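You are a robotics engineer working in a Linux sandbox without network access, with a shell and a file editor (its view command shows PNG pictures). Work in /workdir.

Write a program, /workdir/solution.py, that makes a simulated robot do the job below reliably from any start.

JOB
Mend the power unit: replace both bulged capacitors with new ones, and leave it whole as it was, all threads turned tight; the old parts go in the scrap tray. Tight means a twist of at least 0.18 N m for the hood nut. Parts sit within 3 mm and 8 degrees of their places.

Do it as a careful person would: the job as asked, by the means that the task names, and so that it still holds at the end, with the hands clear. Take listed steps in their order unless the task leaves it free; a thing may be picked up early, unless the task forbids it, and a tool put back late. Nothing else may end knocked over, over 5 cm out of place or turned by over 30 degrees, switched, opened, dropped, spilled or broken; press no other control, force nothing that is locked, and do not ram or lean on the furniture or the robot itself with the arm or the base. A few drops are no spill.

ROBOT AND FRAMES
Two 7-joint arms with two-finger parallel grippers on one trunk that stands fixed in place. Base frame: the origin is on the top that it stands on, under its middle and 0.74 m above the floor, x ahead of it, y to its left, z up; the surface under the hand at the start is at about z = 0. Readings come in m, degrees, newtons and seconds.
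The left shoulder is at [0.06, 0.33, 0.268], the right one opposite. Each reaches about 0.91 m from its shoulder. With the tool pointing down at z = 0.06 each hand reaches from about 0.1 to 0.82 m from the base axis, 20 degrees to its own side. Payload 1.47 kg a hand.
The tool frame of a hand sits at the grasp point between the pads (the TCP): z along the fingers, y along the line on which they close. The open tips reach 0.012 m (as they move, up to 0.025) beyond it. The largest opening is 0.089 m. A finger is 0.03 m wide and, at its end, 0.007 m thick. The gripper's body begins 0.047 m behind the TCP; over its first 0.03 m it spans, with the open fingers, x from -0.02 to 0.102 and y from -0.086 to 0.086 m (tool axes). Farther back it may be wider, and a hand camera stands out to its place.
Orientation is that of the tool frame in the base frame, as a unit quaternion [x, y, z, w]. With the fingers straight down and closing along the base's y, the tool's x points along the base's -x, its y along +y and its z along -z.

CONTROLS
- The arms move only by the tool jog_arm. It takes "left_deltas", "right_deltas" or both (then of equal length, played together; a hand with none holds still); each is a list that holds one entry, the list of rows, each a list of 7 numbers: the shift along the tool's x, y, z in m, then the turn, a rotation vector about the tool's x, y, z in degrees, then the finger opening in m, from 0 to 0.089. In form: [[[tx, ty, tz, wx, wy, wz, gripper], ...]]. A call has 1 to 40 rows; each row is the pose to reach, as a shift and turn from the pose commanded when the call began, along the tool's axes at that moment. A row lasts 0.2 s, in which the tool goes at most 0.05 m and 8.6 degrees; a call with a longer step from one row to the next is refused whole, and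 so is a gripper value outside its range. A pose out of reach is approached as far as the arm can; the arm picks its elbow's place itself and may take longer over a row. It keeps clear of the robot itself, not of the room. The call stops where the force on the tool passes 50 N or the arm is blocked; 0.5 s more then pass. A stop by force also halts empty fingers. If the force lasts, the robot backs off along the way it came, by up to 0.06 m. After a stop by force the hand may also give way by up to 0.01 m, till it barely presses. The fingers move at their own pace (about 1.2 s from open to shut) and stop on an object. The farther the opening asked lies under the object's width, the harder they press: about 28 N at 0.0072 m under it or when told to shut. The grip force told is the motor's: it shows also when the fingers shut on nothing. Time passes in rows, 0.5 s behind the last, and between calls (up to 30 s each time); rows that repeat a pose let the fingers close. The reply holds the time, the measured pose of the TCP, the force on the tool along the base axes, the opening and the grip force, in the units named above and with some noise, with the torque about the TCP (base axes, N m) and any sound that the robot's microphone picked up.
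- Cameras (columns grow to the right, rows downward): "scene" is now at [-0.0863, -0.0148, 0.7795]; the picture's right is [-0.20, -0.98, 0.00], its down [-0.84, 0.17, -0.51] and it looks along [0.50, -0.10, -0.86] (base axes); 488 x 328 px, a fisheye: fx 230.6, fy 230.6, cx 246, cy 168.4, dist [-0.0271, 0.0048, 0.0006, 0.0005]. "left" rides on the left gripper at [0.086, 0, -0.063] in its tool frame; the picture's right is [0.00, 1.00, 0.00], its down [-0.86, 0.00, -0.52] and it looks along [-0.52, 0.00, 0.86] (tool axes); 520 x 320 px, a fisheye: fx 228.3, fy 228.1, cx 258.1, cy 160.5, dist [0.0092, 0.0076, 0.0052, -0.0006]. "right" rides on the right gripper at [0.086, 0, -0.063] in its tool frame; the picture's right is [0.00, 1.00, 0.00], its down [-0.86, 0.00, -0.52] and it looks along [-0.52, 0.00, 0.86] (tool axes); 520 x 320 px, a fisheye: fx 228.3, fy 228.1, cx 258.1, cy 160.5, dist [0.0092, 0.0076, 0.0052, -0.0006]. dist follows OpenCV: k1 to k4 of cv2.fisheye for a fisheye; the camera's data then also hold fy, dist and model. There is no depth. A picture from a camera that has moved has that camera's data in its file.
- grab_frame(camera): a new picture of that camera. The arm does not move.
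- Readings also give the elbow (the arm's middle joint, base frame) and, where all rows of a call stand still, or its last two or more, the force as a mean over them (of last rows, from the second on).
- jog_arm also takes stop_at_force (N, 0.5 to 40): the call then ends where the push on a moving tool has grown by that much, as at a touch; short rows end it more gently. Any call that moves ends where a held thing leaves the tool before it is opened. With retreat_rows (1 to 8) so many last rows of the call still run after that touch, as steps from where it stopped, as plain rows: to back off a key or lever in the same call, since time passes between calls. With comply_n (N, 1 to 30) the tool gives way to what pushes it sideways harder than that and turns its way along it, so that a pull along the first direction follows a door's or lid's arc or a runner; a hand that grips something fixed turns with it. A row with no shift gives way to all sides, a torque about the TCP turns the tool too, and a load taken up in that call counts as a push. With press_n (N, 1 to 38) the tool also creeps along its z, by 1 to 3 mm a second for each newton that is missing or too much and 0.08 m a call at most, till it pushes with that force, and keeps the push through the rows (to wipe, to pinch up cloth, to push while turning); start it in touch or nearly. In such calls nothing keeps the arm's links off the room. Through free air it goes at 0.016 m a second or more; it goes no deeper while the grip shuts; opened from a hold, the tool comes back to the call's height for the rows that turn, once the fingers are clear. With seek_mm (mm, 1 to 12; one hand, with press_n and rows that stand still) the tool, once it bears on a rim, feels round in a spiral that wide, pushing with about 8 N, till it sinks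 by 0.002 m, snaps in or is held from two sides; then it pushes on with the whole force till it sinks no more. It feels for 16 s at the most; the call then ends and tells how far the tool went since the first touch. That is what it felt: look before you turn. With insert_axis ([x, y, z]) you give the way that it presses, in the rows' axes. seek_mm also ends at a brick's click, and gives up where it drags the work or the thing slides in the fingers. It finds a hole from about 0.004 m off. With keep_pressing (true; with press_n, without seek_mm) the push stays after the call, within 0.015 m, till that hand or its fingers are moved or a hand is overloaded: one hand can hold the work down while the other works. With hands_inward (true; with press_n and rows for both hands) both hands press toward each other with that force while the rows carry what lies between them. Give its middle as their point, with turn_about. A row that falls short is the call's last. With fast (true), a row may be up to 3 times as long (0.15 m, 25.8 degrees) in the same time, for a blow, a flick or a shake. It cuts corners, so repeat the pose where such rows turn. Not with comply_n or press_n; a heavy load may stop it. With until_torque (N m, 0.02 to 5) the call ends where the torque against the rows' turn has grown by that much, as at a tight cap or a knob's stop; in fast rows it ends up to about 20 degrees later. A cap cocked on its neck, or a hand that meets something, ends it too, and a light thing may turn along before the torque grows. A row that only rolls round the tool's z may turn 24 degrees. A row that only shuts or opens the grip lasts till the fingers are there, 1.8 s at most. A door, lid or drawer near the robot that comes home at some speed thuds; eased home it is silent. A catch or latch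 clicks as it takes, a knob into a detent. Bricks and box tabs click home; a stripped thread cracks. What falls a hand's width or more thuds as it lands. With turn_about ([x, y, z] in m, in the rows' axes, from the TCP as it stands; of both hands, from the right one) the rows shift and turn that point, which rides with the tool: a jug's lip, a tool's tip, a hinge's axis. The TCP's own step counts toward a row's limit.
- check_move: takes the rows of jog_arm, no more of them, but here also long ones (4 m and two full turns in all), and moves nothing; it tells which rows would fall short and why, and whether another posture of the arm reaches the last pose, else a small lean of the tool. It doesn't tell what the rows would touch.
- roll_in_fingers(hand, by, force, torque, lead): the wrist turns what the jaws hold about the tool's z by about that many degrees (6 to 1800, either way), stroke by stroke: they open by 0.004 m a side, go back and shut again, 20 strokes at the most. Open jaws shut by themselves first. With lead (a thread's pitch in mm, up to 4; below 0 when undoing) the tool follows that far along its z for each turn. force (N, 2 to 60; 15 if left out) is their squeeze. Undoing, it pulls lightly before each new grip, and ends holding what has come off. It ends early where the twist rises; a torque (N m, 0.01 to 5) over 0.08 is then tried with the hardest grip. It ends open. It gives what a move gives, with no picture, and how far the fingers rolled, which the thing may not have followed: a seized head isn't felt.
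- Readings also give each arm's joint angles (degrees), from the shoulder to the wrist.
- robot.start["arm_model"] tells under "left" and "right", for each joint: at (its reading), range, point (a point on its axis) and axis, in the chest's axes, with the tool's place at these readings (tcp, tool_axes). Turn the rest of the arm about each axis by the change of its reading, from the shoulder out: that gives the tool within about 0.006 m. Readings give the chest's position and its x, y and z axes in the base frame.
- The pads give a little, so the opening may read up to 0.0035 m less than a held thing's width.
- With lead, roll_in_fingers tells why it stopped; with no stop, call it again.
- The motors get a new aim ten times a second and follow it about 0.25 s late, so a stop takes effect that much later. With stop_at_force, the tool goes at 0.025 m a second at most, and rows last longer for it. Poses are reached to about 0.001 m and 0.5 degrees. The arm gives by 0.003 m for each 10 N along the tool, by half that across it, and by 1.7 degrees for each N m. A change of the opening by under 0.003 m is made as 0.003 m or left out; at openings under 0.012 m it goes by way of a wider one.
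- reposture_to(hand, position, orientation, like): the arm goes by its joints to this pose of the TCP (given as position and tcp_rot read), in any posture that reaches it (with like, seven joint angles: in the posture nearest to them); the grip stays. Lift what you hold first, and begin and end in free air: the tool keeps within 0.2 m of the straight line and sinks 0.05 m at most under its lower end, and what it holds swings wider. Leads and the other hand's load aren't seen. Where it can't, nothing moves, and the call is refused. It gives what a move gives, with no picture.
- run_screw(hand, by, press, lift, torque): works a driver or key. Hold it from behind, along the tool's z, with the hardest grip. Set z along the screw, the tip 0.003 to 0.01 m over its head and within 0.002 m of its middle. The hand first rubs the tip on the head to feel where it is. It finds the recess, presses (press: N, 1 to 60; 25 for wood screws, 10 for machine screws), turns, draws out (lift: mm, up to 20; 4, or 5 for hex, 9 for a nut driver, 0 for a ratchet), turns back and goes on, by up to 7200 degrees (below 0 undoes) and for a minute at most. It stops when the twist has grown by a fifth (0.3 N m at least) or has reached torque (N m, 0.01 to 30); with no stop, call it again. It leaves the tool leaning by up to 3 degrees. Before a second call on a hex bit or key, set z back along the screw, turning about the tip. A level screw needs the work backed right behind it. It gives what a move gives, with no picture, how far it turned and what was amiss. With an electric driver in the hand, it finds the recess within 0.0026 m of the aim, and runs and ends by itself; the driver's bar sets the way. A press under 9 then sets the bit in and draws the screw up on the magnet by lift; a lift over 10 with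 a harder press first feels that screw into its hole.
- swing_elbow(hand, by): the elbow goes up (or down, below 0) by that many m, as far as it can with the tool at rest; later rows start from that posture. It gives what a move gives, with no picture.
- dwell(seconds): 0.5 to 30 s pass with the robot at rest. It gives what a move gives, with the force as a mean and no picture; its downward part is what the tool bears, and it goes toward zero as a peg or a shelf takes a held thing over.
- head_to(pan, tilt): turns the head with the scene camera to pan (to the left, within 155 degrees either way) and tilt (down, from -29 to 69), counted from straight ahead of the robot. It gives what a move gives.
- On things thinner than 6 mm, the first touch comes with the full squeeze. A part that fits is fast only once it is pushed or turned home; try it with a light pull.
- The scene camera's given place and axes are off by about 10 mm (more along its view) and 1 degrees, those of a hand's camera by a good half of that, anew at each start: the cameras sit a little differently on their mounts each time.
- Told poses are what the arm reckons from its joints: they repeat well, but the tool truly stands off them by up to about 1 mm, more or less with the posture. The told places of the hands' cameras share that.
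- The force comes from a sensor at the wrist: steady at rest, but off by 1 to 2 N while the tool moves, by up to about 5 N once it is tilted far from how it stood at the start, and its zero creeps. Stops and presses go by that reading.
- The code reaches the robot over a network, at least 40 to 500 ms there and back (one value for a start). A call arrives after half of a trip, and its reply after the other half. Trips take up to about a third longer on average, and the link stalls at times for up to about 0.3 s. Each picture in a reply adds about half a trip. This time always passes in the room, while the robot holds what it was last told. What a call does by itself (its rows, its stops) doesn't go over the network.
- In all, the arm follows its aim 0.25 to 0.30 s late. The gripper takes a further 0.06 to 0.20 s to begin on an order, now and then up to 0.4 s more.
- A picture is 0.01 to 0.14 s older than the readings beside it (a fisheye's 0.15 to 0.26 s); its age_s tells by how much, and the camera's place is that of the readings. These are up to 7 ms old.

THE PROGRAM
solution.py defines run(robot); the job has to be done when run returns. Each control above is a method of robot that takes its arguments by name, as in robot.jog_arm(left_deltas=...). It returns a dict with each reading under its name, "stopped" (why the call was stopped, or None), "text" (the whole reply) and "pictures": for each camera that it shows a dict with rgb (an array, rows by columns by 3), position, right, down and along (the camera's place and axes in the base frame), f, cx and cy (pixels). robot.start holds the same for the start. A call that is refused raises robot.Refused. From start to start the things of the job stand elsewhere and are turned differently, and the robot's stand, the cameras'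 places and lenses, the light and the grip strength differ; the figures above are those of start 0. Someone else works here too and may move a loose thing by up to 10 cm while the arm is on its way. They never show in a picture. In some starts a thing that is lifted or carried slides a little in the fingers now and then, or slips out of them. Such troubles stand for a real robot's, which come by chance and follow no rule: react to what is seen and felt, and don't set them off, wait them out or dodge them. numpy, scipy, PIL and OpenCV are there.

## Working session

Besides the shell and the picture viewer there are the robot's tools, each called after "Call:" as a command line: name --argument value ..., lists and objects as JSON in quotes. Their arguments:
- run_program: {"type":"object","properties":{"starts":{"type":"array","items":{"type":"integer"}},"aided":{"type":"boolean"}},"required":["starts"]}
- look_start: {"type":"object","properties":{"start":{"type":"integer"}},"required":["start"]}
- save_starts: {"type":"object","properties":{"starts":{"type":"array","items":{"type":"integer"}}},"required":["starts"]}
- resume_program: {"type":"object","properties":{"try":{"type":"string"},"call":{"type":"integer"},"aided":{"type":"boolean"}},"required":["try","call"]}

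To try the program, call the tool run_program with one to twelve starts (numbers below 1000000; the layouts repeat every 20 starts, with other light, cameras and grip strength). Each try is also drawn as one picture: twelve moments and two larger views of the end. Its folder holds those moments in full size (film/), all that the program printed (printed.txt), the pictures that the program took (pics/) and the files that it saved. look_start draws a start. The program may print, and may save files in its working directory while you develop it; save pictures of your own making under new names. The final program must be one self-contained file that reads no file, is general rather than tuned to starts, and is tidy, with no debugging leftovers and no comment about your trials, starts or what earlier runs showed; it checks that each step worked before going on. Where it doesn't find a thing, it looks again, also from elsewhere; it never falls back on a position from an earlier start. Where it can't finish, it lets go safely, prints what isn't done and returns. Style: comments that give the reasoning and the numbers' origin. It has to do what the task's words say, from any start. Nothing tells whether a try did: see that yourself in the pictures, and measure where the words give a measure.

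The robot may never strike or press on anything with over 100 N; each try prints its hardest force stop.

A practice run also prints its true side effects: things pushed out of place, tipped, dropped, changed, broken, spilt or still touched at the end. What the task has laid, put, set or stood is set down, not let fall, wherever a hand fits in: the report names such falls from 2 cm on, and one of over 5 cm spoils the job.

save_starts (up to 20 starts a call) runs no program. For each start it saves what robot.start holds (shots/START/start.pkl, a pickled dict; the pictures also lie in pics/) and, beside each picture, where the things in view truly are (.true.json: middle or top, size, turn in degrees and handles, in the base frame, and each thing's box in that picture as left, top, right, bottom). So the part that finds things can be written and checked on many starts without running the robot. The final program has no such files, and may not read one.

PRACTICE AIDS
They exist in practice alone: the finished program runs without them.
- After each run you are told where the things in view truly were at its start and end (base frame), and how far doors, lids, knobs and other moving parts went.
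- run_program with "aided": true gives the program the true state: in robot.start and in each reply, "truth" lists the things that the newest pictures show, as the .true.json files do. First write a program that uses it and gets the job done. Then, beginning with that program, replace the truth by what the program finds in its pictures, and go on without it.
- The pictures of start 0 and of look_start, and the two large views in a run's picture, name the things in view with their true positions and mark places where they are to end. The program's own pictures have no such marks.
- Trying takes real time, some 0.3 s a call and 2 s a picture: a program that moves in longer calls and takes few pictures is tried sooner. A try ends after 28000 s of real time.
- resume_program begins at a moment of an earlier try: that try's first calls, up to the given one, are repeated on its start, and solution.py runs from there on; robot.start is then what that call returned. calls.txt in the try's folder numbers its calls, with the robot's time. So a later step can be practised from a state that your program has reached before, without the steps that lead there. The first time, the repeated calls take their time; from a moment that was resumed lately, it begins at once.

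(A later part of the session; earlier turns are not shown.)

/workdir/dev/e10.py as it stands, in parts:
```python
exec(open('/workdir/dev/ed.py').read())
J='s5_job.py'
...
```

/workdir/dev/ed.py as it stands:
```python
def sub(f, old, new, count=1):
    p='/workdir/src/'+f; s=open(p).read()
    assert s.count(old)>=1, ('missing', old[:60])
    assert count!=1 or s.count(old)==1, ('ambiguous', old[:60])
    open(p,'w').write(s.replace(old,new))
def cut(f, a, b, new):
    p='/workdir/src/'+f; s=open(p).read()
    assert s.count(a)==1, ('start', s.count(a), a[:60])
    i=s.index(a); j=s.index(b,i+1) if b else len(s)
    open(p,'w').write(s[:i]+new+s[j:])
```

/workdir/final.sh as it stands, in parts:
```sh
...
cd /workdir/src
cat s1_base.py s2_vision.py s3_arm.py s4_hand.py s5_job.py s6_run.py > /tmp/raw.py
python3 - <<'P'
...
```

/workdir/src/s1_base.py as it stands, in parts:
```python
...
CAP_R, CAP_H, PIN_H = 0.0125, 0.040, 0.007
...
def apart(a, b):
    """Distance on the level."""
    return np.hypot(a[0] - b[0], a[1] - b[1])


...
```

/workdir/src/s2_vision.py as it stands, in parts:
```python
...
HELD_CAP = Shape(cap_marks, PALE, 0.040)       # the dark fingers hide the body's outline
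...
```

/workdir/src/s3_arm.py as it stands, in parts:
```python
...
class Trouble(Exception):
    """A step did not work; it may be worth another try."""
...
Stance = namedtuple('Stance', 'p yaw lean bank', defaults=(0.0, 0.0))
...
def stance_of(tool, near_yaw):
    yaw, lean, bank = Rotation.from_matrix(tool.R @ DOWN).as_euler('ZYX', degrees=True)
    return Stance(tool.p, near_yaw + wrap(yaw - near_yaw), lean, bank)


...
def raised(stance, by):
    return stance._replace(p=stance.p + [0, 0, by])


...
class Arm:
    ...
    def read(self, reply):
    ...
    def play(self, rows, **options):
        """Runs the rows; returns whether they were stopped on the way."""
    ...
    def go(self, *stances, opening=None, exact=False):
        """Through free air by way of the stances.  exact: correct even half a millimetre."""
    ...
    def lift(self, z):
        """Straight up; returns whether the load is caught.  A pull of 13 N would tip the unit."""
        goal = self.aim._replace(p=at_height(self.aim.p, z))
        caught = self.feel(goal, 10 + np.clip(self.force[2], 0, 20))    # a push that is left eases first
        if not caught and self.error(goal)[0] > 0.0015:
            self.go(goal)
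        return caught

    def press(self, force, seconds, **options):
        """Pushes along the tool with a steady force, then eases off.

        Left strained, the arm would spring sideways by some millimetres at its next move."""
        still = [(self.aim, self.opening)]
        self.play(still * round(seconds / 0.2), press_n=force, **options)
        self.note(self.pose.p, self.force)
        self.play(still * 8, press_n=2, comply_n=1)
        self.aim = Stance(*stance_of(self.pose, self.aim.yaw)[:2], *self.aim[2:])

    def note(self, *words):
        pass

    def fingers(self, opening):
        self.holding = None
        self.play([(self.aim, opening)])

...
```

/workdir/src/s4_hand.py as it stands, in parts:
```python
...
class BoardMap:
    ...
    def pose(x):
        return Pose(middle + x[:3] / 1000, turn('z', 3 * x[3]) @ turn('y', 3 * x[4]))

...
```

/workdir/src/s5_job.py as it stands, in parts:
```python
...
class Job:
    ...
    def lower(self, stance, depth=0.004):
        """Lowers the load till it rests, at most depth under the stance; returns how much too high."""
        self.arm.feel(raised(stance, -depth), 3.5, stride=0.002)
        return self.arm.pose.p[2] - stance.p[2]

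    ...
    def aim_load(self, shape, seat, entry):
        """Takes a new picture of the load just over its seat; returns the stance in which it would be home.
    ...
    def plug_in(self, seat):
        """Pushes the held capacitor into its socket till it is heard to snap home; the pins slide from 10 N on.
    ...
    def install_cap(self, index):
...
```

```bash
cd /workdir; sed -n 420,800p src/s5_job.py
```

```text
        raise Trouble(f'there is no room to set the {self.load} down')

    def let_go(self):
        """After trouble: sets the load down, where it came from if it can, and lifts the hand clear."""
        arm = self.arm

        def carry_back():
            if arm.holding and self.haven and not arm.lift(max(arm.aim.p[2] + 0.005, 0.185)):
                self.travel(raised(stance_for(self.held, *self.haven), 0.014), over=0.185)

        def set_down():
            if arm.holding:
                arm.feel(arm.aim._replace(p=at_height(arm.aim.p, 0.02)), 4, stride=0.003)

        def open_and_rise():
            if self.load:
                self.loose[self.load], self.load = arm.pose @ self.held, None
            if arm.opening == 0:
                arm.fingers(min(arm.width + 0.010, 0.089))
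            if arm.aim.p[2] < TRAVEL_Z:
                arm.go(arm.aim._replace(p=at_height(arm.aim.p, TRAVEL_Z)))
            if tilted(arm.aim):
                arm.go(Stance(arm.aim.p, arm.aim.yaw))

        for stage in (carry_back, set_down, open_and_rise):
            try:
                stage()
            except (Trouble, self.robot.Refused) as trouble:
                print(f'letting go: {trouble}')

    def free_spot(self, wish, half_x, half_y):
        """The bare place nearest to wish (a level pose on the mat) with room for a rectangle.

        Just off the mat, its edge would be in the fingers' way."""
        blocks = self.blocks()
        steps = sorted(((x, y) for x in np.arange(-0.09, 0.061, 0.005) for y in np.arange(-0.09, 0.091, 0.005)),
                       key=lambda step: np.hypot(*step))
        spots = [Pose(wish.p + self.site.R @ [x, y, 0], wish.R) for x, y in steps]
        spots = [spot for spot in spots if self.on_mat(spot.p, -0.01) == self.on_mat(spot.p, 0.035)
                 and apart(self.within_reach(spot.p), spot.p) < 0.001]
        for yaw in (90, 180):
            view = self.look_at(wish.p, self.site.yaw + yaw, 0.22)
            for spot in spots:
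                if clearance(spot(rectangle(half_x, half_y, 0)), blocks) > 0 and plain(view, spot, half_x, half_y):
                    return spot
        raise Trouble('there is no room to lay a part down')

    # ------------------------------------------------------------------------ nuts, hood and bar

    def take_off(self, part):
        """Moves a part from the unit, or from where it fell, to a bare place on the mat."""
        arm = self.arm
        spot = self.site @ level(part.rest, MAT_Z, 90)                  # turned across the unit's row
        pose = self.known_pose(part)
        if part.name in self.loose:
            # It may stay where it fell if it lies clear; a nut, only out of the hood's way.
            pose = self.loose[part.name] = self.locate(part, pose)[0]
            if self.lies_clear(part, pose) and (part.shape is not NUT or apart(pose.p, spot.p) < 0.03):
                return
        if not self.astray(part, pose) or clearance(spot(lattice(*part.room)).reshape(-1, 3), part.blocks(pose)) > 0.02:
            spot = self.free_spot(spot, *part.room)                     # unless the part itself hides the place
        if part.shape is NUT and self.seated(part, pose):
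            self.unscrew(part)
        else:
            self.pick(part, *self.locate(part, pose))
        clear = STUD_Z + 0.004 + part.height + self.held.p[2] + part.shape.size * (arm.pose @ self.held).slant
        if arm.lift(max(clear, arm.aim.p[2] + 0.005)):
            raise Trouble(f'the {part.name} does not come off')
        if part.shape is NUT:                                           # whichever way up it is
            yaw = self.side_yaw(spot.p)
            stance = stance_for(self.held, spot.p + [0, 0, part.height], yaw, 0.0)
        else:
            yaw = arm.easy_yaw(spot.p, spot.yaw - yaw_in_hand(self.held))
            stance = stance_for(self.held, spot.p + [0, 0, part.height], yaw)
        self.travel(raised(stance, 0.014), over=max(TRAVEL_Z, clear + 0.01))
        self.lower(stance, MAT_Z + 0.004)
        self.note('laid', part.name, arm.pose.p[2] - stance.p[2])
        self.loose[part.name] = self.release(part.opening)

    def seat_stance(self, shape, seat):
        """Where the hand is when its load sits on the seat, which is given in the unit's frame."""
        goal = self.unit @ seat
        yaw = self.side_yaw(goal.p) if shape is NUT else self.arm.easy_yaw(goal.p, goal.yaw - yaw_in_hand(self.held))
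        return stance_for(self.held, goal.p, yaw)

    def aim_load(self, shape, seat, entry):
        """Takes a new picture of the load just over its seat; returns the stance in which it would be home.

        entry: how far above the seat it first meets its sockets or studs."""
        self.arm.go(raised(self.seat_stance(shape, seat), entry + 0.006))
        view = self.look()
        self.recheck(shape, view)
        if shape is not HOOD:                                           # the hood hides the unit
            self.check_unit(view)
        return self.seat_stance(shape, seat)

    def mate(self, shape, seat, entry):
        """Brings the load down on the studs."""
        arm = self.arm
        for _ in range(4):
            stance = self.aim_load(shape, seat, entry)
            arm.go(raised(stance, entry + 0.003), exact=True)
            if self.push_home(stance, entry):
                return
            if arm.lift(stance.p[2] + entry + 0.006):
                break
        raise Trouble(f'the {self.load} does not go on')

    def push_home(self, stance, entry):
        """Down till the load is stopped; then a yielding push lets chamfers guide it.

        If it does not sink even so, it bears on a rim, and feels round for the hole."""
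        arm = self.arm
        touch = self.lower(stance)
        self.note('touch', (arm.pose.p - stance.p) * 1000, arm.force)
        home = SEATED + max(touch - entry, 0)                           # an early touch: it hangs lower than was thought
        for first in (True, False):
            left = arm.pose.p[2] - stance.p[2]
            if left > home and (first or left < touch - 0.005):
                arm.press(6, 2.0, comply_n=1)
                self.note('pushed', (arm.pose.p - stance.p) * 1000, arm.force)
            elif left > home:
                arm.press(6, 0.4, seek_mm=3)
                self.note('sought', (arm.pose.p - stance.p) * 1000, arm.force)
        return arm.pose.p[2] - stance.p[2] < home

    def upside_down(self):
        """Whether the flat nut in the fingers has its collar up."""
        view = self.look()
        collar = collar_shows(view, fit([view], NUT, view.tool @ self.held).pose)
        self.note('collar', collar)
        return collar > 1.3                                             # 0.4 to 0.8 without, 2.5 with

    def tip_over(self, nut):
        """Turns the held nut by nearly a quarter, from its face to its rim or from there upright.

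        At a lean of 72 degrees and 22 mm up, the fingertips and the motor just clear the mat."""
        arm = self.arm
        if stands(arm.pose @ self.held):                                # 72 degrees would not do: start from -10
            pose = self.loose[nut.name] = self.release(nut.opening, 0.025)
            stance = Stance(pose.p + turn('z', arm.aim.yaw) @ [-0.005, 0, 0.0155], arm.aim.yaw, -10.0)
            arm.go(raised(stance, 0.025), exact=True)
            self.grip(nut.name, pose @ Pose([0, 0, -DISC_H], turn('x', 180)), stance, nut.width)
        arm.go(arm.aim._replace(p=at_height(arm.aim.p, TRAVEL_Z)))
        spot = self.free_spot(self.site @ level([-0.03, 0.21], MAT_Z, 0), 0.04, 0.04)   # the hood has left it
        stances = [stance_for(self.held, spot.p, arm.easy_yaw(spot.p, yaw), 72.0) for yaw in (90, 75, 105, 60, 120, 135, 150)]
        stances = [stance._replace(p=at_height(stance.p, MAT_Z + 0.022)) for stance in stances]
        self.loose[nut.name] = self.lean_down(stances, self.blocks(), 0.036)

    def take_upright(self, part):
        """Picks a loose part up, the right way up."""
        for _ in range(7):
            pose, view = self.locate(part, self.loose[part.name])
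            self.loose[part.name] = pose
            if not self.lies_clear(part, pose):
                self.take_off(part)
                continue
            self.pick(part, pose, view)
            if part.shape is not NUT or stands(pose) and not self.upside_down():
                self.haven = pose.p, self.arm.aim.yaw
                return
            self.tip_over(part)
        raise Trouble(f'the {part.name} cannot be turned upright')

    def put_back(self, part):
        """Sets a part on the studs again, the same way round as it was."""
        if not self.lies_clear(part, self.loose[part.name]):            # an earlier try lost it on the way
            if self.is_back(part):
                return
            if not self.lies_clear(part, self.loose[part.name]):
                self.take_off(part)
        self.sight_unit()
        self.take_upright(part)
        seat = part.seat @ Pose([0, 0, THREAD * (part.shape is NUT)])   # a loose nut rests on the start of the thread
        entry = STUD_Z + part.height - seat.p[2]
        above = raised(self.seat_stance(part.shape, seat), entry + 0.014)
        self.travel(above, over=max(above.p[2], TRAVEL_Z + 0.005))
        self.mate(part.shape, seat, entry)
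        self.loose[part.name] = self.release(part.opening, 0.04)
        if not self.is_back(part):
            raise Trouble(f'the {part.name} is not in its place')

    def is_back(self, part):
        """Looks where the part is; if on its seat, it no longer counts as loose."""
        pose, _ = self.locate(part, self.loose[part.name])
        self.note('back', part.name, (self.unit.local(pose.p) - part.seat.p) * 1000, wrap(pose.yaw - self.unit.yaw, 180))
        self.loose[part.name] = pose
        if not self.seated(part, pose):
            return False
        del self.loose[part.name]
        if part is HOOD_PART:
            self.hood_seat = self.unit.inverse() @ level(pose.p, HOOD_Z, self.unit.yaw + wrap(pose.yaw - self.unit.yaw, 180))
        return True

    def straddle(self, nut):
        """Brings the open fingers down round the nut on its stud; returns the grasp point."""
        arm = self.arm
        above = self.unit(nut.seat.p) + [0, 0, 0.045]
        self.travel(Stance(above, self.side_yaw(above)), nut.opening)
        self.check_unit(self.look())
        self.loose[nut.name] = self.unit @ nut.seat                     # so that it is looked for after any trouble
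        stance = Stance(self.unit(nut.seat.p) + [0, 0, nut.above], arm.aim.yaw)
        arm.go(raised(stance, 0.024), exact=True)
        if arm.feel(stance, 7):
            raise Trouble('the fingers met something on the way down')
        return stance.p

    def wind_up(self, point, way):
        """Rows that open, roll back and shut on the nut, and the stance where the stroke ends.

        way is 1 to undo and -1 to do up; the stroke follows the thread's lead."""
        arm = self.arm
        start = Stance(point, arm.middle_yaw(point) - way * STROKE / 2)
        end = Stance(point + [0, 0, way * STROKE / 360 * PITCH], start.yaw + way * STROKE)
        arm.holding = None
        return [(arm.aim, 0.034)] + arm.line(arm.aim, start, 0.034) + [(start, 0)], end

    def unscrew(self, nut):
        """Turns the nut off stroke by stroke, till a light pull finds it free; ends holding it."""
        arm = self.arm
        point = self.straddle(nut)
        for stroke in range(14):
            risen = stroke * STROKE / 360 * PITCH
            rows, end = self.wind_up(point + [0, 0, min(risen, THREAD - 0.0005)], 1)
            if arm.play(rows + arm.line(rows[-1][0], end, 0)) or abs(arm.width - nut.width) > 0.004:
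                raise Trouble('the nut is not in the fingers')
            if risen > THREAD - PITCH:
                arm.holding, self.load, self.haven = nut.width, nut.name, None
                self.held = Pose([0, 0, nut.above], DOWN)
                if not arm.feel(raised(end, 0.006), 5, stride=0.0015):
                    return
        raise Trouble('the nut does not come free')

    def run_down(self, nut):
        """Turns the nut on stroke by stroke; returns whether it came tight."""
        arm = self.arm
        point = self.straddle(nut) + [0, 0, 0.001]
        zero = arm.torque[2]
        for stroke in range(14):
            rows, end = self.wind_up(point, -1)
            if arm.play(rows) or abs(arm.width - nut.width) > 0.004:
                raise Trouble('the nut is not in the fingers')
            stopped = arm.play(arm.line(arm.aim, end, 0), until_torque=0.1)
            self.note('stroke', stroke, arm.aim.yaw - end.yaw, arm.force, arm.torque)
            if stopped and arm.aim.yaw - end.yaw > 45 and self.twist_home(zero) > TIGHT:
                return True
        return False

    def twist_home(self, zero):
        """Turns a seated nut on; returns the twist that three readings have reached.

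        A stop lets the wrist spring back, so it goes in small steps without one.  The reading
        jitters, and swells and fades as the pads ride over the knurl; they slip at about
        0.4 N m, which spares the thread."""
        arm, twists = self.arm, [0, 0, 0]
        for _ in range(20):
            arm.play([(arm.aim._replace(yaw=arm.aim.yaw - 3), 0)] * 3)
            twists.append(arm.torque[2] - zero)
            if sorted(twists)[-3] > TIGHT + 0.04:
                break
        self.note('twists', zero, twists[3:])
        return sorted(twists)[-3]

    def tighten(self, nut):
        """A crossed thread is tight too, so the fingertips then feel whether the nut is down."""
        arm = self.arm
        if nut.name in self.loose:
            self.put_back(nut)
        tight = self.run_down(nut)
        del self.loose[nut.name]
        down = arm.aim._replace(p=at_height(arm.aim.p, HOOD_Z + NUT_H + REACH_OF_TIPS))
        arm.fingers(nut.opening)
        arm.go(raised(down, 0.010))
        arm.fingers(0.014)
        proud = self.lower(down)
        self.note('proud', proud * 1000)
        arm.go(raised(down, 0.025))
        if not tight or proud > THREAD / 2:
            self.take_off(nut)
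            raise Trouble(f'the {nut.name} did not run true on its thread')

    # ------------------------------------------------------------------------ loose capacitors

    def cap_in(self, views, point, reach):
        """The capacitor that best explains the views near the point, with its top the right way."""
        floors = [TRAY_FLOOR_Z] if self.in_tray(point) else [floor for floor in self.floors(point, 0.02) if floor <= MAT_Z]
        floors += [HOLDER_Z] * over(point, holder_blocks(self.holder), 0.012)
        states = [(floor + CAP_R, turns) for floor in floors for turns in LYING_GROUPS]
        states += [(HOLDER_Z + CAP_H / 2, STANDING_TURNS), (floors[0] + CAP_H / 2, UPENDED_TURNS)]
        match = best_of(fit(views, CAP, search(view, CAP, at_height(point, z), reach, turns)[0].pose, rise=0.006, tilt=8)
                        for z, turns in states for view in views)
        cap = match.pose
        if stands(cap):
            return match
        # One end may lie up on something.
        across = np.cross(cap.R[:, 2], [0, 0, 1])
        tipped = [Rotation.from_rotvec(across * angle, degrees=True).as_matrix() @ cap.R for angle in (-14, 14, -28, 28)]
        tipped = [search(view, CAP, at_height(cap.p, floors[0] + CAP_R + abs(R[2, 2]) * CAP_H / 2), 0.008, [R])[0].pose
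                  for R in tipped for view in views]
        match = best_of([match] + [fit(views, CAP, pose, rise=0.006, tilt=8) for pose in tipped])
        cap = match.pose
        self.note('free', match.quality, cap.p * 1000, cap.R[:, 2])
        if abs(cap.R[2, 2]) < np.sin(np.radians(10)):
            # A smaller slope cannot be told from above, and nothing here is thin enough to cause it.
            floor = min(floors, key=lambda floor: abs(floor + CAP_R - cap.p[2]))
            cap = fit(views, CAP, Pose(at_height(cap.p, floor + CAP_R), lying(heading(cap.R[:, 2]), -heading(cap.R[2])))).pose
        ends = [pins_show(views, cap, end) for end in (-1, 1)]
        self.note('pins', ends)
        if ends[1] > ends[0]:
            cap = fit(views, CAP, cap @ Pose(R=turn('x', 180))).pose
        return match._replace(pose=cap)

    def cap_guesses(self, view, place):
        """What might be loose capacitors in a view, the likeliest first."""
        states = [(MAT_Z + CAP_R, [lying(towards, roll) for towards in range(0, 180, 15) for roll in (0, 60, -60, 180)], sum(LYING_GROUPS, [])),
                  (HOLDER_Z + CAP_H / 2, STANDING_TURNS[::3], STANDING_TURNS), (MAT_Z + CAP_H / 2, UPENDED_TURNS[::3], UPENDED_TURNS)]
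        guesses, found = [], []
        for z, rough, fine in states:
            poses = [match.pose for match in scan(view, CAP, at_height(place, z), 0.15, rough) if self.could_be_loose(view, match.pose)][:8]
            poses += [search(view, CAP, pose.p, 0.008, fine)[0].pose for pose in poses]
            guesses += [fit([view], CAP, pose, rise=0.003, tilt=5) for pose in poses]
        for match in sorted(guesses, key=lambda match: -match.evidence):
            if match.quality > 0.45 and all(apart(match.pose.p, other.pose.p) > 0.022 for other in found):
                found.append(match)
        return found

    def could_be_loose(self, view, cap):
        """Leaves out the dark fingers, the unit, the robot's trunk and what is out of reach, as the leaflet is."""
        sight = view.tool.local(cap.p) - self.mount.p
        return -sight[0] < 0.72 * sight[2] and not self.over_unit(cap.p) and np.hypot(*cap.p[:2]) > 0.13 \
            and apart(self.within_reach(cap.p), cap.p) < 0.05

    def loose_caps(self, bulged):
        """Looks further and further round; yields each find with a close view of it."""
        def order(cap):
            """First what looks the right kind; then what was last handled, or else stands ready."""
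            unlike = looks_bulged([view], cap) != bulged
            return unlike, apart(cap.p, near) if 'capacitor' in self.loose else not self.in_holder(cap, 0.008)

        self.locate_tray()
        view, tried = self.locate_holder(), []
        near = at_height(self.loose.get('capacitor', self.holder).p, HOLDER_Z)
        for count, place in enumerate(self.places_round(near)):
            if count or apart(place, self.holder.p) > 0.02:
                view = self.look_at(place, z=0.16)
            # What is in the tray stays there, unless it is a new one.
            guesses = [guess for guess in self.cap_guesses(view, place) if not self.in_tray(guess.pose.p)
                       or not bulged and guess.quality > 0.6 and looks_bulged([view], guess.pose) is False]
            self.note('guesses', [(round(g.quality, 2), round(g.evidence), np.round(g.pose.p * 1000), looks_bulged([view], g.pose)) for g in guesses])
            for guess in sorted(guesses, key=lambda guess: order(guess.pose))[:3]:
                if all(apart(point, guess.pose.p) > 0.01 for point in tried):
                    tried.append(guess.pose.p)
                    # Two close views at right angles give the whole pose, but one may be against the light.
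                    views = [self.look_at(guess.pose.p, self.side_yaw(guess.pose.p) + more, 0.125) for more in (90, 0)]
                    match = self.cap_in(views, guess.pose.p, 0.02)
                    self.note('cap', match.quality, match.pose.p * 1000, match.pose.R[:, 2], match.pose.yaw, looks_bulged(views, match.pose))
                    # A shadow along a wall looks like one too, but would lie partly in the wall.
                    if match.quality > 0.44 and looks_bulged(views, match.pose) == bulged and self.could_be_loose(views[1], match.pose) \
                            and clearance(match.pose(CAP_BODY), self.blocks()) > -0.005:
                        yield match._replace(quality=max(match.quality, (match.quality + guess.quality) / 2)), views[1]

    def find_loose(self, bulged):
        """A loose capacitor, old or new, and the blocks round it.

        Shadows match by up to 0.55, and so may a capacitor in shade: such a find is the last resort.
        So is a standing one that the fingers could not get at, for the other may be in their way."""
        finds = []
        for (cap, quality, _), view in self.loose_caps(bulged):
            if stands(cap) and any(apart(cap.p, place) < 0.006 for place, _ in self.moves):
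                quality = min(quality, 0.59)
            if quality > 0.5:
                finds.append((quality, cap, view))
            if quality > 0.6:
                break
        if not finds:
            raise Trouble('no such capacitor is to be found')
        _, cap, view = max(finds, key=lambda find: find[0])
        if upright(cap):                                                # its stripe does not show from above
            cap = turned_to(cap, self.side_yaw(cap.p) + 180)
        self.loose['capacitor'] = cap
        others = [other.pose for other in self.cap_guesses(view, cap.p) if apart(other.pose.p, cap.p) > 0.02 and other.quality > 0.7]
```

```bash
cd /workdir; sed -n 800,1170p src/s5_job.py; cat src/s6_run.py src/hooks.py src/d_all.py src/d_fault.py
```

```text
        others = [other.pose for other in self.cap_guesses(view, cap.p) if apart(other.pose.p, cap.p) > 0.02 and other.quality > 0.7]
        return cap, self.blocks() + [cap_block(other) for other in others]

    def in_holder(self, cap, within=0.004):
        return upright(cap) and any(apart(cap.p, self.holder([0, y, 0])) < within for y in HOLES)

    def take_standing(self, cap):
        """Grips a standing capacitor from above, with the camera on its stripe if the wrist can."""
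        arm, views = self.arm, []
        for _ in range(4):
            self.travel(Stance(cap.p + [0, 0, CAP_ABOVE + 0.04], arm.easy_yaw(cap.p, cap.yaw + 180)), 0.037)
            views.append(self.look())
            guess = search(views[-1], CAP, cap.p, 0.005, [cap.R @ R for R in STANDING_TURNS])[0].pose
            guess = turned_to(guess, stripe_heading(views, guess))
            if self.in_holder(guess, 0.006):                            # then it rests on its flat underside
                match = fit(views, CAP, level(guess.p, self.holder.p[2] + CAP_H / 2, guess.yaw))
            else:
                match = fit(views, CAP, guess, rise=0.003, tilt=4)
            self.note('standing', match.quality, match.pose.p * 1000, match.pose.yaw, guess.yaw)
            if fit(views[-1:], CAP, match.pose).quality < 0.4:
                raise Trouble('the capacitor is no longer where it was seen')
            turned, cap = wrap(match.pose.yaw - cap.yaw), match.pose
            if abs(turned) < 15:
                break
        stance = Stance(cap([0, 0, CAP_ABOVE]), arm.easy_yaw(cap.p, cap.yaw + 180))
        self.untried(cap, 'grip')
        arm.go(raised(stance, 0.03), exact=True)
        self.grip('capacitor', cap, stance, 2 * CAP_R)
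        return cap

    def take_lying(self, cap, blocks, leaning):
        """Grips a lying capacitor across its body if the fingers have room; returns whether they had.

        leaning: the hand leans 20 degrees towards its top, so that at 70 it would stand upright."""
        if stands(cap):
            return not leaning and self.take_anyhow(cap, blocks)
        arm = self.arm
        towards, pitch = heading(cap.R[:, 2]), np.degrees(np.arcsin(cap.R[2, 2]))
        yaw = arm.easy_yaw(cap.p, towards + 180, 360 if leaning else 180)
        grasps = side_grasps(cap, yaw, pitch - 20, (0.006, 0.011, 0.003)) if leaning else side_grasps(cap, yaw, 0.0, (0, 0.008, -0.008))
        room, stance, opening = roomiest(grasps, blocks)
        self.note('room', leaning, room, wrap(yaw - towards, 180), opening)
        above = Stance(at_height(cap.p, TRAVEL_Z), yaw)
        if abs(wrap(yaw - towards, 180)) > 1 or room < 0.002 or not arm.reaches(above, raised(stance, 0.05), stance) \
                or not self.untried(cap, 'leaning grip' if leaning else 'grip'):
            return False
        self.travel(above, opening)
        arm.go(raised(stance, 0.05))
        match = fit([self.look()], CAP, cap, tilt=1)
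        self.note('pregrasp', match.quality, (match.pose.p - cap.p) * 1000)
        if match.quality < 0.15 or apart(match.pose.p, cap.p) > 0.003:  # it is in the hand's shade
            raise Trouble('the capacitor is no longer where it was seen')
        arm.go(raised(stance, 0.03), exact=True)
        self.grip('capacitor', cap, stance, 2 * CAP_R)
        arm.go(raised(stance, 0.05), above)
        return True

    def take_anyhow(self, cap, blocks):
        """Lifts a capacitor in any pose if the fingers have room; returns whether they had."""
        room, stance, opening = roomiest(any_grasps(cap, heading(cap.R[:, 2])), blocks)
        self.note('fish', room, stance and (stance.p - cap.p) * 1000, stance and stance.yaw, opening)
        if room < 0.0005 or not self.untried(cap, 'grip'):
            return False
        stance = stance._replace(yaw=self.arm.easy_yaw(stance.p, stance.yaw, 180))
        self.travel(stance._replace(p=at_height(stance.p, cap_block(cap).top.p[2] + 0.010 + REACH_OF_TIPS)), opening, exact=True)
        self.grip('capacitor', cap, stance, 2 * CAP_R)
        if self.arm.lift(0.155):
            self.untried(cap, 'grip')
            raise Trouble('the fallen capacitor is caught')
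        return True

    def drag_clear(self, cap, blocks):
        """Slides a hemmed-in capacitor to where the fingers fit, their tips riding on its back."""
        arm = self.arm
        yaw = arm.easy_yaw(cap.p, heading(cap.R[:, 2]), 180)
        rides = [(Stance(cap.p + turn('z', yaw) @ [along, aside, 0.011 + REACH_OF_TIPS], yaw), 0.012)
                 for aside in (0, 0.003, -0.003) for along in (0, 0.008, -0.008, 0.016, -0.016)]
        room, stance, _ = roomiest(rides, blocks)
        if room < 0:                                                    # then crosswise, by friction alone
            stance = roomiest(rides + [(rides[0][0]._replace(yaw=arm.easy_yaw(cap.p, yaw + 90, 180)), 0.012)], blocks)[1]
        outline = cap_block(cap)
        body = at_height(outline.top.p, cap.p[2]) + chop(rectangle(outline.half_x, outline.half_y, 0), 0.004)[:, 0] @ outline.top.R.T
        hand = tool_pose(stance)(gripper_points(0.012))

        def squeeze(points, shift):
            way = min(clearance(points + shift * share, blocks) for share in (0.2, 0.4, 0.6, 0.8, 1))
            return max(min(clearance(points, blocks), 0.002) - way, 0)

        def merit(shift):
            room = roomiest(side_grasps(Pose(cap.p + shift, cap.R), yaw, 0, [0]), blocks)[0]
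            spare = min(clearance(body + shift, blocks), 0.018)
            return room + spare / 5 - 3 * (squeeze(body, shift) + squeeze(hand, shift)) - np.linalg.norm(shift) / 100

        shifts = [outline.top.R @ turn('z', angle) @ [length, 0, 0] for length in (0.015, 0.03, 0.045, 0.06) for angle in range(0, 360, 30)]
        shifts = sorted((shift for shift in shifts if not self.over_unit(cap.p) or self.over_unit(cap.p + shift, -0.01)), key=merit, reverse=True)
        shift = next((shift for shift in shifts if self.untried(cap, ('drag', heading(shift) // 60))), shifts[0])
        self.note('drag', shift * 1000, (stance.p - cap.p) * 1000)
        self.travel(stance._replace(p=at_height(stance.p, outline.top.p[2] + 0.010 + REACH_OF_TIPS)), 0.012, exact=True)
        if arm.feel(raised(stance, -0.004), 3, stride=0.002):
            arm.play(arm.line(arm.aim, arm.aim._replace(p=arm.aim.p + shift), 0.012, 0.003), press_n=5)
            arm.aim = arm.aim._replace(p=arm.pose.p)
        arm.go(raised(arm.aim, 0.04))
        self.loose['capacitor'] = Pose(cap.p + shift, cap.R)

    def cap_in_unit(self):
        """The pose of a capacitor that has fallen on the circuit board, or None.

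        It may lean in any way among the other parts, so it is looked at from four sides."""
        self.sight_unit()
        views, near = [], self.loose['capacitor'].p
        for _ in range(2):
            point = self.unit(np.clip(self.unit.local(near), [-0.03, -0.08, TRAVEL_Z], [0.03, 0.08, TRAVEL_Z]))
            for yaw in self.arm.middle_yaw(point) + np.array([-135, -45, 45, 135]):
                self.travel(Stance(point, yaw), 0.089)
                views.append(self.look())
            cap, hidden = stray_cap(views, self.unit, unit_blocks(self.unit, self.filled))
            self.note('stray', hidden, self.unit.local(cap.p) * 1000, cap.R[:, 2])
            if hidden < 100:
                return None
            if apart(cap.p, near) < 0.045:
                break
            near = cap.p
        self.loose['capacitor'] = cap
        return cap

    def fish_out(self):
        """Lifts a fallen capacitor out of the unit; returns whether there was one."""
        for _ in range(5):
            cap = 'capacitor' in self.loose and self.over_unit(self.loose['capacitor'].p, 0.05) and self.cap_in_unit()
            if not cap or self.take_anyhow(cap, self.blocks()):
                return bool(cap)
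            self.drag_clear(cap, self.blocks())
        raise Trouble('the fallen capacitor cannot be gripped')

    # ------------------------------------------------------------------------ old capacitors

    def socket(self, y):
        """A seated capacitor's pose in the unit's frame; every stripe faces the same end."""
        return level([0, y], BOARD_Z + CAP_H / 2, -90)

    def tell_bulged(self):
        self.sight_unit()
        views = [self.look_at(self.unit([0, y, BOARD_Z + CAP_H]), self.unit.yaw + 180, 0.15) for y in (0.044, -0.044)]
        stains = {y: stained(views, self.unit @ self.socket(y)) for y in SOCKETS}
        self.note('stains', stains)
        ranked = sorted(SOCKETS, key=stains.get, reverse=True)
        if stains[ranked[1]] < 2 * stains[ranked[2]] + 0.05:
            raise Trouble('it is not clear which capacitors are bulged')
        self.bulged = sorted(ranked[:2])
        self.scrapped = self.tray_share(self.locate_tray())

    def tray_floor(self, x=0.0, y=0.0):
        return self.tray @ Pose([x, y, TRAY_FLOOR_Z - TRAY_Z])

    def tray_share(self, view):
        share = covered(view, self.tray_floor(), 0.04, 0.056)
        self.note('tray share', share)
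        return share

    def tray_gained(self):
        """Whether one more capacitor lies in the tray; it hides 0.08 of the floor, or 0.04 on end."""
        share = self.tray_share(self.locate_tray())
        if share < self.scrapped + 0.02:
            return False
        self.scrapped = share
        self.loose.pop('capacitor', None)
        return True

    def pull(self, y):
        """Draws a bulged capacitor straight out of its socket, which takes about 9 N."""
        arm = self.arm
        self.travel(Stance(self.unit([0, y, 0.108]), self.unit.yaw + 90), 0.035)
        view = self.look()
        self.check_unit(view)
        cap = self.unit @ self.socket(y)
        self.note('old', fit([view], CAP, cap).quality, stained([view], cap))
        if stained([view], cap) < 0.2:
            if 'capacitor' in self.loose:                               # it came out before it slipped
                self.filled.discard(y)
            raise Moved('the bulged capacitor is not where it was')
        stance = Stance(cap.p + [0, 0, CAP_ABOVE], cap.yaw + 180)
        arm.descend(raised(stance, 0.03), exact=True)
        self.grip('capacitor', cap, stance, 2 * CAP_R)
        if arm.feel(raised(stance, 0.02), 25, stride=0.003):
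            raise Trouble('the capacitor does not come out')
        self.filled.discard(y)

    def retrieve(self):
        """Picks up an old capacitor that has fallen beside the unit."""
        for _ in range(4):
            cap, blocks = self.find_loose(bulged=True)
            if upright(cap):
                return self.take_standing(cap)
            if self.take_lying(cap, blocks, leaning=False):
                return cap
            self.drag_clear(cap, blocks)
        raise Trouble('the fallen capacitor cannot be gripped')

    def scrap(self):
        """Sets the held capacitor down on the barer half of the tray's floor."""
        arm = self.arm
        self.travel(Stance(at_height(self.tray.p, 0.155), self.side_yaw(self.tray.p)), over=0.155)
        view = self.locate_tray()
        spot = min((self.tray_floor(y=y) for y in (0.029, -0.029)), key=lambda spot: covered(view, spot, 0.035, 0.02))
        yaw = arm.easy_yaw(spot.p, spot.yaw, 180)
        # Upright it would balance on its pins.  From 12 degrees on it surely tips, and is given room to.
        lean = 18.0 * (self.held.R[2, 2] < -0.94)
        cap = tool_pose(Stance(spot.p, yaw, lean)) @ self.held
        point = spot.p + [0, 0, resting_height(cap)] + turn('z', yaw) @ [-0.012 * bool(lean), 0, 0]
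        stance = stance_for(self.held, point, yaw, lean)
        self.travel(raised(stance, 0.02))
        self.lower(stance, 0.008)
        self.note('scrap', arm.pose.p[2] - stance.p[2])
        self.loose['capacitor'] = self.release(0.036)

    def remove_cap(self, index):
        y = self.bulged[index]
        if y in self.filled:
            self.pull(y)
        elif self.tray_gained():
            return
        elif not self.fish_out():
            self.retrieve()
        self.scrap()
        if not self.tray_gained():
            raise Trouble('the old capacitor is not in the tray')

    # ------------------------------------------------------------------------ new capacitors

    def stand_in_holder(self, blocks):
        """Stands the held capacitor in a free hole of the holder; returns its pose there."""
        arm = self.arm
        view = self.locate_holder()
        holes = [self.holder @ Pose([0, y, 0]) for y in HOLES]
        self.note('holes', [fit([view], HOLE, hole).quality for hole in holes])
        holes = sorted((hole.p + [0, 0, CAP_H / 2] for hole in holes if fit([view], HOLE, hole).quality > 0.6),
                       key=lambda hole: -apart(hole, self.unit.p))
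        leaning = stance_for(self.held, np.zeros(3), 0).lean > 30
        yaws = LEANING_YAWS if leaning else [self.unit.yaw - 90 - yaw_in_hand(self.held)]
        cap = self.lean_down([stance_for(self.held, hole, arm.easy_yaw(hole, yaw)) for hole in holes for yaw in yaws], blocks, 0.036)
        self.loose['capacitor'] = level(cap.p, holes[0][2], cap.yaw)
        return self.loose['capacitor']

    def lay_aside(self):
        """Lays the held capacitor down where it can be taken with a leaning hand."""
        arm = self.arm
        spot = self.free_spot(self.site @ level([-0.135, -0.08], MAT_Z, 0), 0.035, 0.04)
        lean = 40.0 * (self.held.R[2, 2] > 0.8)                         # on its flat top it tips only beyond 32 degrees
        cap = tool_pose(Stance(np.zeros(3), 0.0, lean)) @ self.held
        yaw = arm.easy_yaw(spot.p, self.site.yaw - 90 - heading(cap.R[:, 2]))
        stance = stance_for(self.held, spot.p + [0, 0, resting_height(cap)], yaw, lean)
        self.travel(raised(stance, 0.014))
        self.lower(stance, MAT_Z + 0.004)
        self.note('aside', arm.pose.p[2] - stance.p[2])
        self.loose['capacitor'] = self.release(0.036)

    def standing_spare(self):
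        """Finds a spare and, if it lies, stands it in the holder."""
        for _ in range(6):
            cap, blocks = self.find_loose(bulged=False)
            if upright(cap):
                return cap, blocks
            if self.take_lying(cap, blocks, leaning=True):
                return self.stand_in_holder(blocks), blocks
            if self.take_lying(cap, blocks, leaning=False):
                self.lay_aside()
            else:
                self.drag_clear(cap, blocks)
        raise Trouble('no spare capacitor could be stood up')

    def take_spare(self):
        """Ends with a new capacitor held from above, its stripe towards the camera."""
        cap, blocks = self.standing_spare()
        for _ in range(3):
            cap = self.take_standing(cap)
            if self.in_holder(cap) and abs(wrap(yaw_in_hand(self.held) - 180)) < 10:
                self.haven = cap.p, self.arm.aim.yaw
                return
            cap = self.stand_in_holder(blocks)
        raise Trouble('the spare capacitor cannot be gripped square')

    def plug_in(self, seat):
        """Pushes the held capacitor into its socket till it is heard to snap home; the pins slide from 10 N on.

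        They find their holes from about a millimetre off.  If two well-aimed tries miss, the aim is
        moved round by that much.  Feeling round comes last, for it tips the capacitor in the fingers."""
        arm = self.arm
        for shift in [(0, 0), (0, 0), (0.001, 0), (0, -0.001), (-0.001, 0), (0, 0.001), None]:
            stance = self.aim_load(HELD_CAP, seat, PIN_H)
            stance = stance._replace(p=stance.p + [*(shift or (0, 0)), 0])
            arm.go(raised(stance, PIN_H + 0.003), exact=True)
            arm.heard = ''
            self.lower(stance)
            self.note('touch', (arm.pose.p - stance.p) * 1000, arm.force)
            if not shift:
                arm.press(18, 0.4, seek_mm=3)
                self.note('sought', (arm.pose.p - stance.p) * 1000, arm.force)
            arm.press(18, 2.0, comply_n=1)
            self.note('pushed', (arm.pose.p - stance.p) * 1000, arm.force)
            if 'snap' in arm.heard:
                return
            if arm.lift(stance.p[2] + PIN_H + 0.006):
                break
        raise Trouble('the capacitor does not go in')

    def install_cap(self, index):
        y = self.bulged[index]
        if y in self.filled:                                            # an earlier try got that far
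            return
        seat = self.socket(y)
        self.sight_unit()
        if self.fish_out():
            self.lay_aside()
        self.take_spare()
        self.recheck(HELD_CAP, self.look())
        self.travel(raised(self.seat_stance(HELD_CAP, seat), 0.06), over=0.155)
        self.arm.descend(raised(self.seat_stance(HELD_CAP, seat), PIN_H + 0.006))
        self.plug_in(seat)
        self.filled.add(y)
        self.loose.pop('capacitor', None)
        self.release(0.035, 0.04)
        self.note('new', (match := fit([self.look()], CAP, self.unit @ seat, rise=0.004, tilt=3)).quality, (self.unit.local(match.pose.p) - seat.p) * 1000, match.pose.yaw - self.unit.yaw, match.pose.R[:2, 2] * 57.3)

    # ------------------------------------------------------------------------ all of it

    def park_right_arm(self):
        """Out to its own side, turning with the shoulder so that the wrist stays as it is."""
        arm = Arm(self.robot, 'right')
        up = Stance(np.array([0.3, arm.aim.p[1], 0.36]), arm.aim.yaw)
        arm.go(arm.aim._replace(p=at_height(arm.aim.p, 0.36)), up, Stance(np.array([0.2, -0.6, 0.36]), arm.aim.yaw - 90))

    def withdraw(self):
        """High over the front of the unit."""
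        self.travel(Stance(self.site([-0.02, -0.05, 0.22]), self.site.yaw + 90))

    def attempt(self, step, *arguments, tries=8):
        """Runs a step, which must be able to start from whatever an earlier try left behind."""
        moved = False
        for left in reversed(range(tries)):
            try:
                if self.site and abs(self.arm.joints[2]) > 30:          # straight moves let the elbow wander
                    self.withdraw()
                    self.arm.straighten()
                if moved:
                    self.sight_unit()
                return step(*arguments)
            except (Trouble, self.robot.Refused) as trouble:
                print(f'{step.__name__.replace("_", " ")}: {trouble}')
                moved = isinstance(trouble, Moved)
                self.let_go()
                if not left:
                    raise

    def steps(self):
        """(what, how, with what), in the leaflet's order."""
        return [('clear the right arm away', self.park_right_arm), ('find the unit', self.find_unit),
                *[(f'take the {part.name} off', self.take_off, part) for part in (*NUTS, HOOD_PART, BAR_PART)],
                ('tell the bulged capacitors', self.tell_bulged),
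                *[(f'scrap bulged capacitor {k + 1}', self.remove_cap, k) for k in range(2)],
                *[(f'fit new capacitor {k + 1}', self.install_cap, k) for k in range(2)],
                *[(f'put the {part.name} back', self.put_back, part) for part in (BAR_PART, HOOD_PART, *NUTS)],
                *[(f'tighten the {nut.name}', self.tighten, nut) for nut in NUTS],
                ('withdraw the hand', self.withdraw)]


def run(robot):
    job = Job(robot)
    steps = job.steps()
    for done, (_, step, *arguments) in enumerate(steps):
        try:
            job.attempt(step, *arguments)
        except Exception as error:                                      # whatever it was, the hand must end clear
            job.let_go()
            print(f'Stopped: {error}.  Not done: ' + ', '.join(what for what, *_ in steps[done:]) + '.')
            return
    print('Done: both capacitors are replaced, the old ones are in the tray and the nuts are tight.')
# ---------------------------------------------------------------------------- DEV HOOKS
import sys, pickle, base64, zlib, traceback, time
np.set_printoptions(suppress=True, linewidth=250, precision=2)
def _f(x):
    if isinstance(x, (float, np.floating)): return f'{x:.4g}' if abs(x) < 0.1 else f'{x:.2f}'
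    if isinstance(x, dict): return '{' + ', '.join(f'{k}: {_f(v)}' for k, v in x.items()) + '}'
    if isinstance(x, (list, tuple)): return '(' + ', '.join(_f(v) for v in x) + ')'
    return str(x)
class Spy:
    def __init__(s, robot, n0=0):
        s._r, s.start, s.Refused, s.n, s.t, s.truth, s.seen = robot, robot.start, robot.Refused, n0, 0, None, {}
    def __getattr__(s, name):
        def call(**kw):
            r = getattr(s._r, name)(**kw); s.n += 1
            s.t = r.get('time_s', s.t)
            assert s.t < CAP_T, 'time cap'
            if r.get('truth'): s.truth = r['truth']
            side = 'right' if 'right_deltas' in kw else 'left'
            opt = {k: v for k, v in kw.items() if not k.endswith('deltas')}
            extra = [l for l in r['text'].split('\n') if not l.startswith(('left_', 'right_', 'time_s', 'chest', 'head pan', 'stopped', 'taken', 'truth'))]
            if name == 'check_move': print(f'  [{s.n}] check', r['text'][:150].replace('\n', ' '))
            elif name == 'grab_frame': print(f'  [{s.n}] t={s.t} pic')
            else:
                R = Rotation.from_quat(r[side + '_tcp_rot']).as_matrix()
                rows = len(kw[side + '_deltas'][0]) if side + '_deltas' in kw else ''
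                print(f"  [{s.n}] t={s.t} {side[0]}{rows} {opt or ''} p={np.round(np.array(r[side+'_position'])*1000,1)} yaw={heading(R[:,1])-90:.1f} lean={np.degrees(np.arctan2(R[2,0],-R[2,2])):.1f} F={r[side+'_contact_force']} Tz={r[side+'_wrist_torque'][2]} w={r[side+'_gripper_width']} q={np.round(r[side+'_joint angles']).astype(int)} {'STOP ' + str(r['stopped'])[:90] if r['stopped'] else ''}", *[e[:160] for e in extra])
            sys.stdout.flush()
            return r
        return call
Job.note = lambda self, *w: print('*', *[_f(x) for x in w])
_look, _views = Job.look, []
def _spied_look(self):
    v = _look(self)
    _views.append(dict(n=self.robot.n, tool=(v.tool.p, v.tool.R), mount=(self.mount.p, self.mount.R), truth=self.robot.truth,
                       unit=self.unit and (self.unit.p, self.unit.R), w=self.arm.width))
    pickle.dump(_views, open('views.pkl', 'wb'))
    return v
Job.look = _spied_look
def _pack(x):
    if isinstance(x, Pose): return ('@P', x.p.tolist(), x.R.tolist())
    if isinstance(x, Stance): return ('@S', x.p.tolist(), float(x.yaw), float(x.lean))
    if isinstance(x, np.ndarray): return ('@A', x.tolist())
    if isinstance(x, np.generic): return x.item()
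    if isinstance(x, dict): return {k: _pack(v) for k, v in x.items()}
    if isinstance(x, list): return [_pack(v) for v in x]
    if isinstance(x, tuple): return ('@T', [_pack(v) for v in x])
    return x
def _unpack(x):
    if isinstance(x, tuple) and x and x[0] == '@P': return Pose(x[1], np.array(x[2]))
    if isinstance(x, tuple) and x and x[0] == '@S': return Stance(np.array(x[1]), x[2], x[3])
    if isinstance(x, tuple) and x and x[0] == '@A': return np.array(x[1])
    if isinstance(x, tuple) and x and x[0] == '@T': return tuple(_unpack(v) for v in x[1])
    if isinstance(x, dict): return {k: _unpack(v) for k, v in x.items()}
    if isinstance(x, list): return [_unpack(v) for v in x]
    return x
def checkpoint(job, k):
    st = dict(step=k, n=job.robot.n, job=_pack({a: b for a, b in job.__dict__.items() if a not in ('robot', 'arm')}),
              arm=_pack({a: getattr(job.arm, a) for a in ('aim', 'opening', 'holding')}))
    open('states.txt', 'a').write(repr(st) + '\n')
def restore(robot, st):
    job = Job.__new__(Job); job.robot = robot; job.arm = Arm(robot, 'left')
    job.__dict__.update(_unpack(st['job'])); job.arm.__dict__.update(_unpack(st['arm']))
    return job
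STATE, TRIES, CAP_T = None, 3, 1400
def dev_run(robot, body):
    out = sys.stdout; sys.stdout = open('log.txt', 'w'); msg = 'END ok'
    print('*', __import__('os').getcwd())
    spy = Spy(robot, STATE['n'] if STATE else 0)
    try:
        body(restore(spy, STATE) if STATE else Job(spy))
    except Exception as e:
        traceback.print_exc(file=sys.stdout); msg = f'END {type(e).__name__} {e}'[:200]
    print(msg, spy.t); sys.stdout.close(); sys.stdout = out
    print(msg, spy.t, [l.strip()[:70] for l in open('log.txt') if l[0] not in ' *=ETD<\n'][:6])
START = int(__import__('os').getcwd().split('start')[-1]) if 'start' in __import__('os').getcwd() else -1
def do_steps(job, which=range(99)):
    for k, (name, step, *args) in enumerate(job.steps()):
        if k not in which or STATE and k < STATE['step']: continue
        print('==', k, name, job.robot.t); checkpoint(job, k)
        job.attempt(step, *args, tries=TRIES)
    checkpoint(job, 99)
def run(robot): dev_run(robot, do_steps)
CAP_T, TRIES = 2200, 6
def body(job):
    rng = np.random.default_rng(START + 7)
    w = np.array([1, 1, 1.5, 1.5, 0.7, 0.7, 1, 1, 1.5, 1.5, 1, 1])
    targets = set(rng.choice([2, 3, 4, 5, 7, 8, 9, 10, 11, 12, 13, 14], 4, replace=False, p=w / w.sum()).tolist())
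    print('* targets', targets)
    arm, play, now = job.arm, job.arm.play, [0]
    def faulty(rows, **options):
        length = np.linalg.norm(rows[-1][0].p - arm.aim.p)
        if now[0] in targets and job.load and arm.holding and length > 0.03 and len(rows) < 33 and rng.random() < 0.5 and 'press_n' not in options:
            k = int(rng.integers(0, len(rows)))
            if rows[k][0].p[2] > 0.08:
                targets.discard(now[0])
                print('== DROP', job.load, np.round(job.unit.local(rows[k][0].p) * 1000))
                rows = rows[:k] + [(rows[k][0], arm.holding + 0.012), (rows[k][0], arm.holding + 0.012), (rows[k][0], 0)]
                play(rows, **options)
                arm.holding = None
                raise Dropped('the part slipped out of the fingers')
        return play(rows, **options)
    arm.play = faulty
    for k in range(99):
        if k < len(job.steps()):
            now[0] = k; do_steps(job, [k])
def run(robot): dev_run(robot, body)
```

```bash
cd /workdir; rm -rf src_bak9; cp -r src src_bak9; diff src_bak8/s3_arm.py src/s3_arm.py | grep -n -A12 -B3 'press' | head -60; cat src/d_plug.py; cat dev/lg.sh
python3 - <<'P'
exec(open('/workdir/dev/ed.py').read())
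cut('s3_arm.py','    def press(self','    def fingers(self','''    def press(self, force, seconds, **options):
        """Pushes along the tool with a steady force."""
        self.play([(self.aim, self.opening)] * round(seconds / 0.2), press_n=force, **options)
        self.aim = Stance(*stance_of(self.pose, self.aim.yaw)[:2], *self.aim[2:])

''')
cut('s5_job.py','    def plug_in(self','    def install_cap(self','''    def plug_in(self, seat):
        """Pushes the held capacitor into its socket till it is heard to snap home.

        The pins slide from 10 N on, and find their holes from about a millimetre off; after a miss
        the aim is moved round by that much.  Feeling round would tip the capacitor in the fingers."""
        arm = self.arm
        for shift in ((0, 0), (0, -0.001), (0.001, 0), (-0.001, 0), (0, 0.001)):
            stance = self.aim_load(HELD_CAP, seat, PIN_H)
            stance = stance._replace(p=stance.p + [*shift, 0])
            arm.go(raised(stance, PIN_H + 0.003), exact=True)
            arm.heard = ''
            self.lower(stance)
            self.note('touch', (arm.pose.p - stance.p) * 1000, arm.force)
            for force in (18, 26, 26):                                  # pins that bind go on at a harder push
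                arm.press(force, 2.0, comply_n=1)
                self.note('pushed', (arm.pose.p - stance.p) * 1000, arm.force)
                if 'snap' in arm.heard:
                    return
                arm.press(2, 1.6, comply_n=1)                           # left strained, the arm would spring sideways
                self.note('eased', (arm.pose.p - stance.p) * 1000, arm.force)
                if apart(arm.pose.p, stance.p) > 0.0025:                # the pins skid over the socket
                    break
            if arm.lift(stance.p[2] + PIN_H + 0.006):
                break
        raise Trouble('the capacitor does not go in')

''')
P
grep -n -B3 -A12 "def press" src_bak8/s3_arm.py
```

```text
74->             self.aim = stance_of(self.pose, goal.yaw)
75-161,163c177,187
76-<         """Pushes along the tool with a steady force."""
77:<         self.play([(self.aim, self.opening)] * round(seconds / 0.2), press_n=force, **options)
78-<         self.aim = self.measured(self.aim.yaw)._replace(lean=self.aim.lean)
79----
80->         """Pushes along the tool with a steady force, then eases off.
81-> 
82->         Left strained, the arm would spring sideways by some millimetres at its next move."""
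83->         still = [(self.aim, self.opening)]
84:>         self.play(still * round(seconds / 0.2), press_n=force, **options)
85->         self.note(self.pose.p, self.force)
86:>         self.play(still * 8, press_n=2, comply_n=1)
87->         self.aim = Stance(*stance_of(self.pose, self.aim.yaw)[:2], *self.aim[2:])
88-> 
89->     def note(self, *words):
90->         pass
CAP_T, TRIES = 1300, 4
def body(job):
    do_steps(job, range(7))
    arm, rng = job.arm, np.random.default_rng(START)
    k = START % 2
    job.attempt(job.remove_cap, k, tries=3)
    count = [0]
    def experiment(seat):
        tips = [0, 0, -CAP_H / 2 - PIN_H]
        off = lambda: np.round(((arm.pose @ job.held)(tips) - (job.unit @ seat)(tips)) * 1000, 2)
        while job.robot.t < 850:
            stance = job.aim_load(HELD_CAP, seat, PIN_H)
            r, a = 0.002 * np.sqrt(rng.random()), rng.uniform(0, 2 * np.pi)
            shift = np.array([r * np.cos(a), r * np.sin(a), 0]) * (count[0] > 0); count[0] += 1
            stance = stance._replace(p=stance.p + shift)
            arm.go(raised(stance, PIN_H + 0.003), exact=True)
            o0 = off(); arm.heard = ''
            job.lower(stance); o1 = off(); res = []
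            for n, F in enumerate((18, 18, 26)):
                arm.press(F, 2.0, comply_n=1); res.append(off())
                if 'snap' in arm.heard: break
            ok = 'snap' in arm.heard
            print('* PLUG', n + 1 if ok else 0, *np.round(shift[:2] * 1000, 2), '|', *o0, '|', *o1, '|', *res, '|', *np.round(job.held.p * 1000, 2), round(yaw_in_hand(job.held), 1))
            arm.feel(raised(arm.aim, 0.016), 25, stride=0.003)
        Job.plug_in(job, seat)
    job.plug_in = experiment
    print('== 9 fit', job.robot.t)
    job.attempt(job.install_cap, k, tries=4)
def run(robot): dev_run(robot, body)
#!/bin/bash
# compact log view: lg.sh run [from [to]]
sed -e 's/left joints allow a turn about the tool.s z of: \[[^]]*\]//; s/right joints allow.*//' -e 's/  */ /g' -e 's/, / /g' -e "s/{'stop_at_force': \([0-9.]*\)}/sf\1/" -e 's/STOP stopped in row \([0-9]*\) (left hand): the force on the tool changed by as much as was asked.\{0,8\}/TOUCH r\1/' -e 's/ lean=-\?0\.[0-2]//' /workdir/runs/$1/log.txt | grep -v '^ *\[[0-9]*\] t=[0-9.]* pic' | grep -v '^ *File\|~~\|^  *[a-z]\|^$\|^During' | awk -v a="${2:-0}" -v b="${3:-99999}" '{ if (match($0,/^ *\[[0-9]+\]/)) { n=substr($0,RSTART,RLENGTH); gsub(/[^0-9]/,"",n); n+=0 } if (n>=a+0 && n<=b+0) print }' | { if [ -z "$Q" ]; then sed 's/ q=\[[^]]*\]//'; else cat; fi; } | cut -c1-${W:-260}
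157-            self.go(goal)
158-        return caught
159-
160:    def press(self, force, seconds, **options):
161-        """Pushes along the tool with a steady force."""
162-        self.play([(self.aim, self.opening)] * round(seconds / 0.2), press_n=force, **options)
163-        self.aim = self.measured(self.aim.yaw)._replace(lean=self.aim.lean)
164-
165-    def fingers(self, opening):
166-        self.holding = None
167-        self.play([(self.aim, opening)])
168-
169-    def straighten(self):
170-        """Puts the elbow back on top, the tool ending where it is; it may stray by some cm."""
171-        swing = heading(self.aim.p - self.shoulder)
172-        orientation = Rotation.from_matrix(tool_pose(self.aim).R).as_quat().tolist()
```

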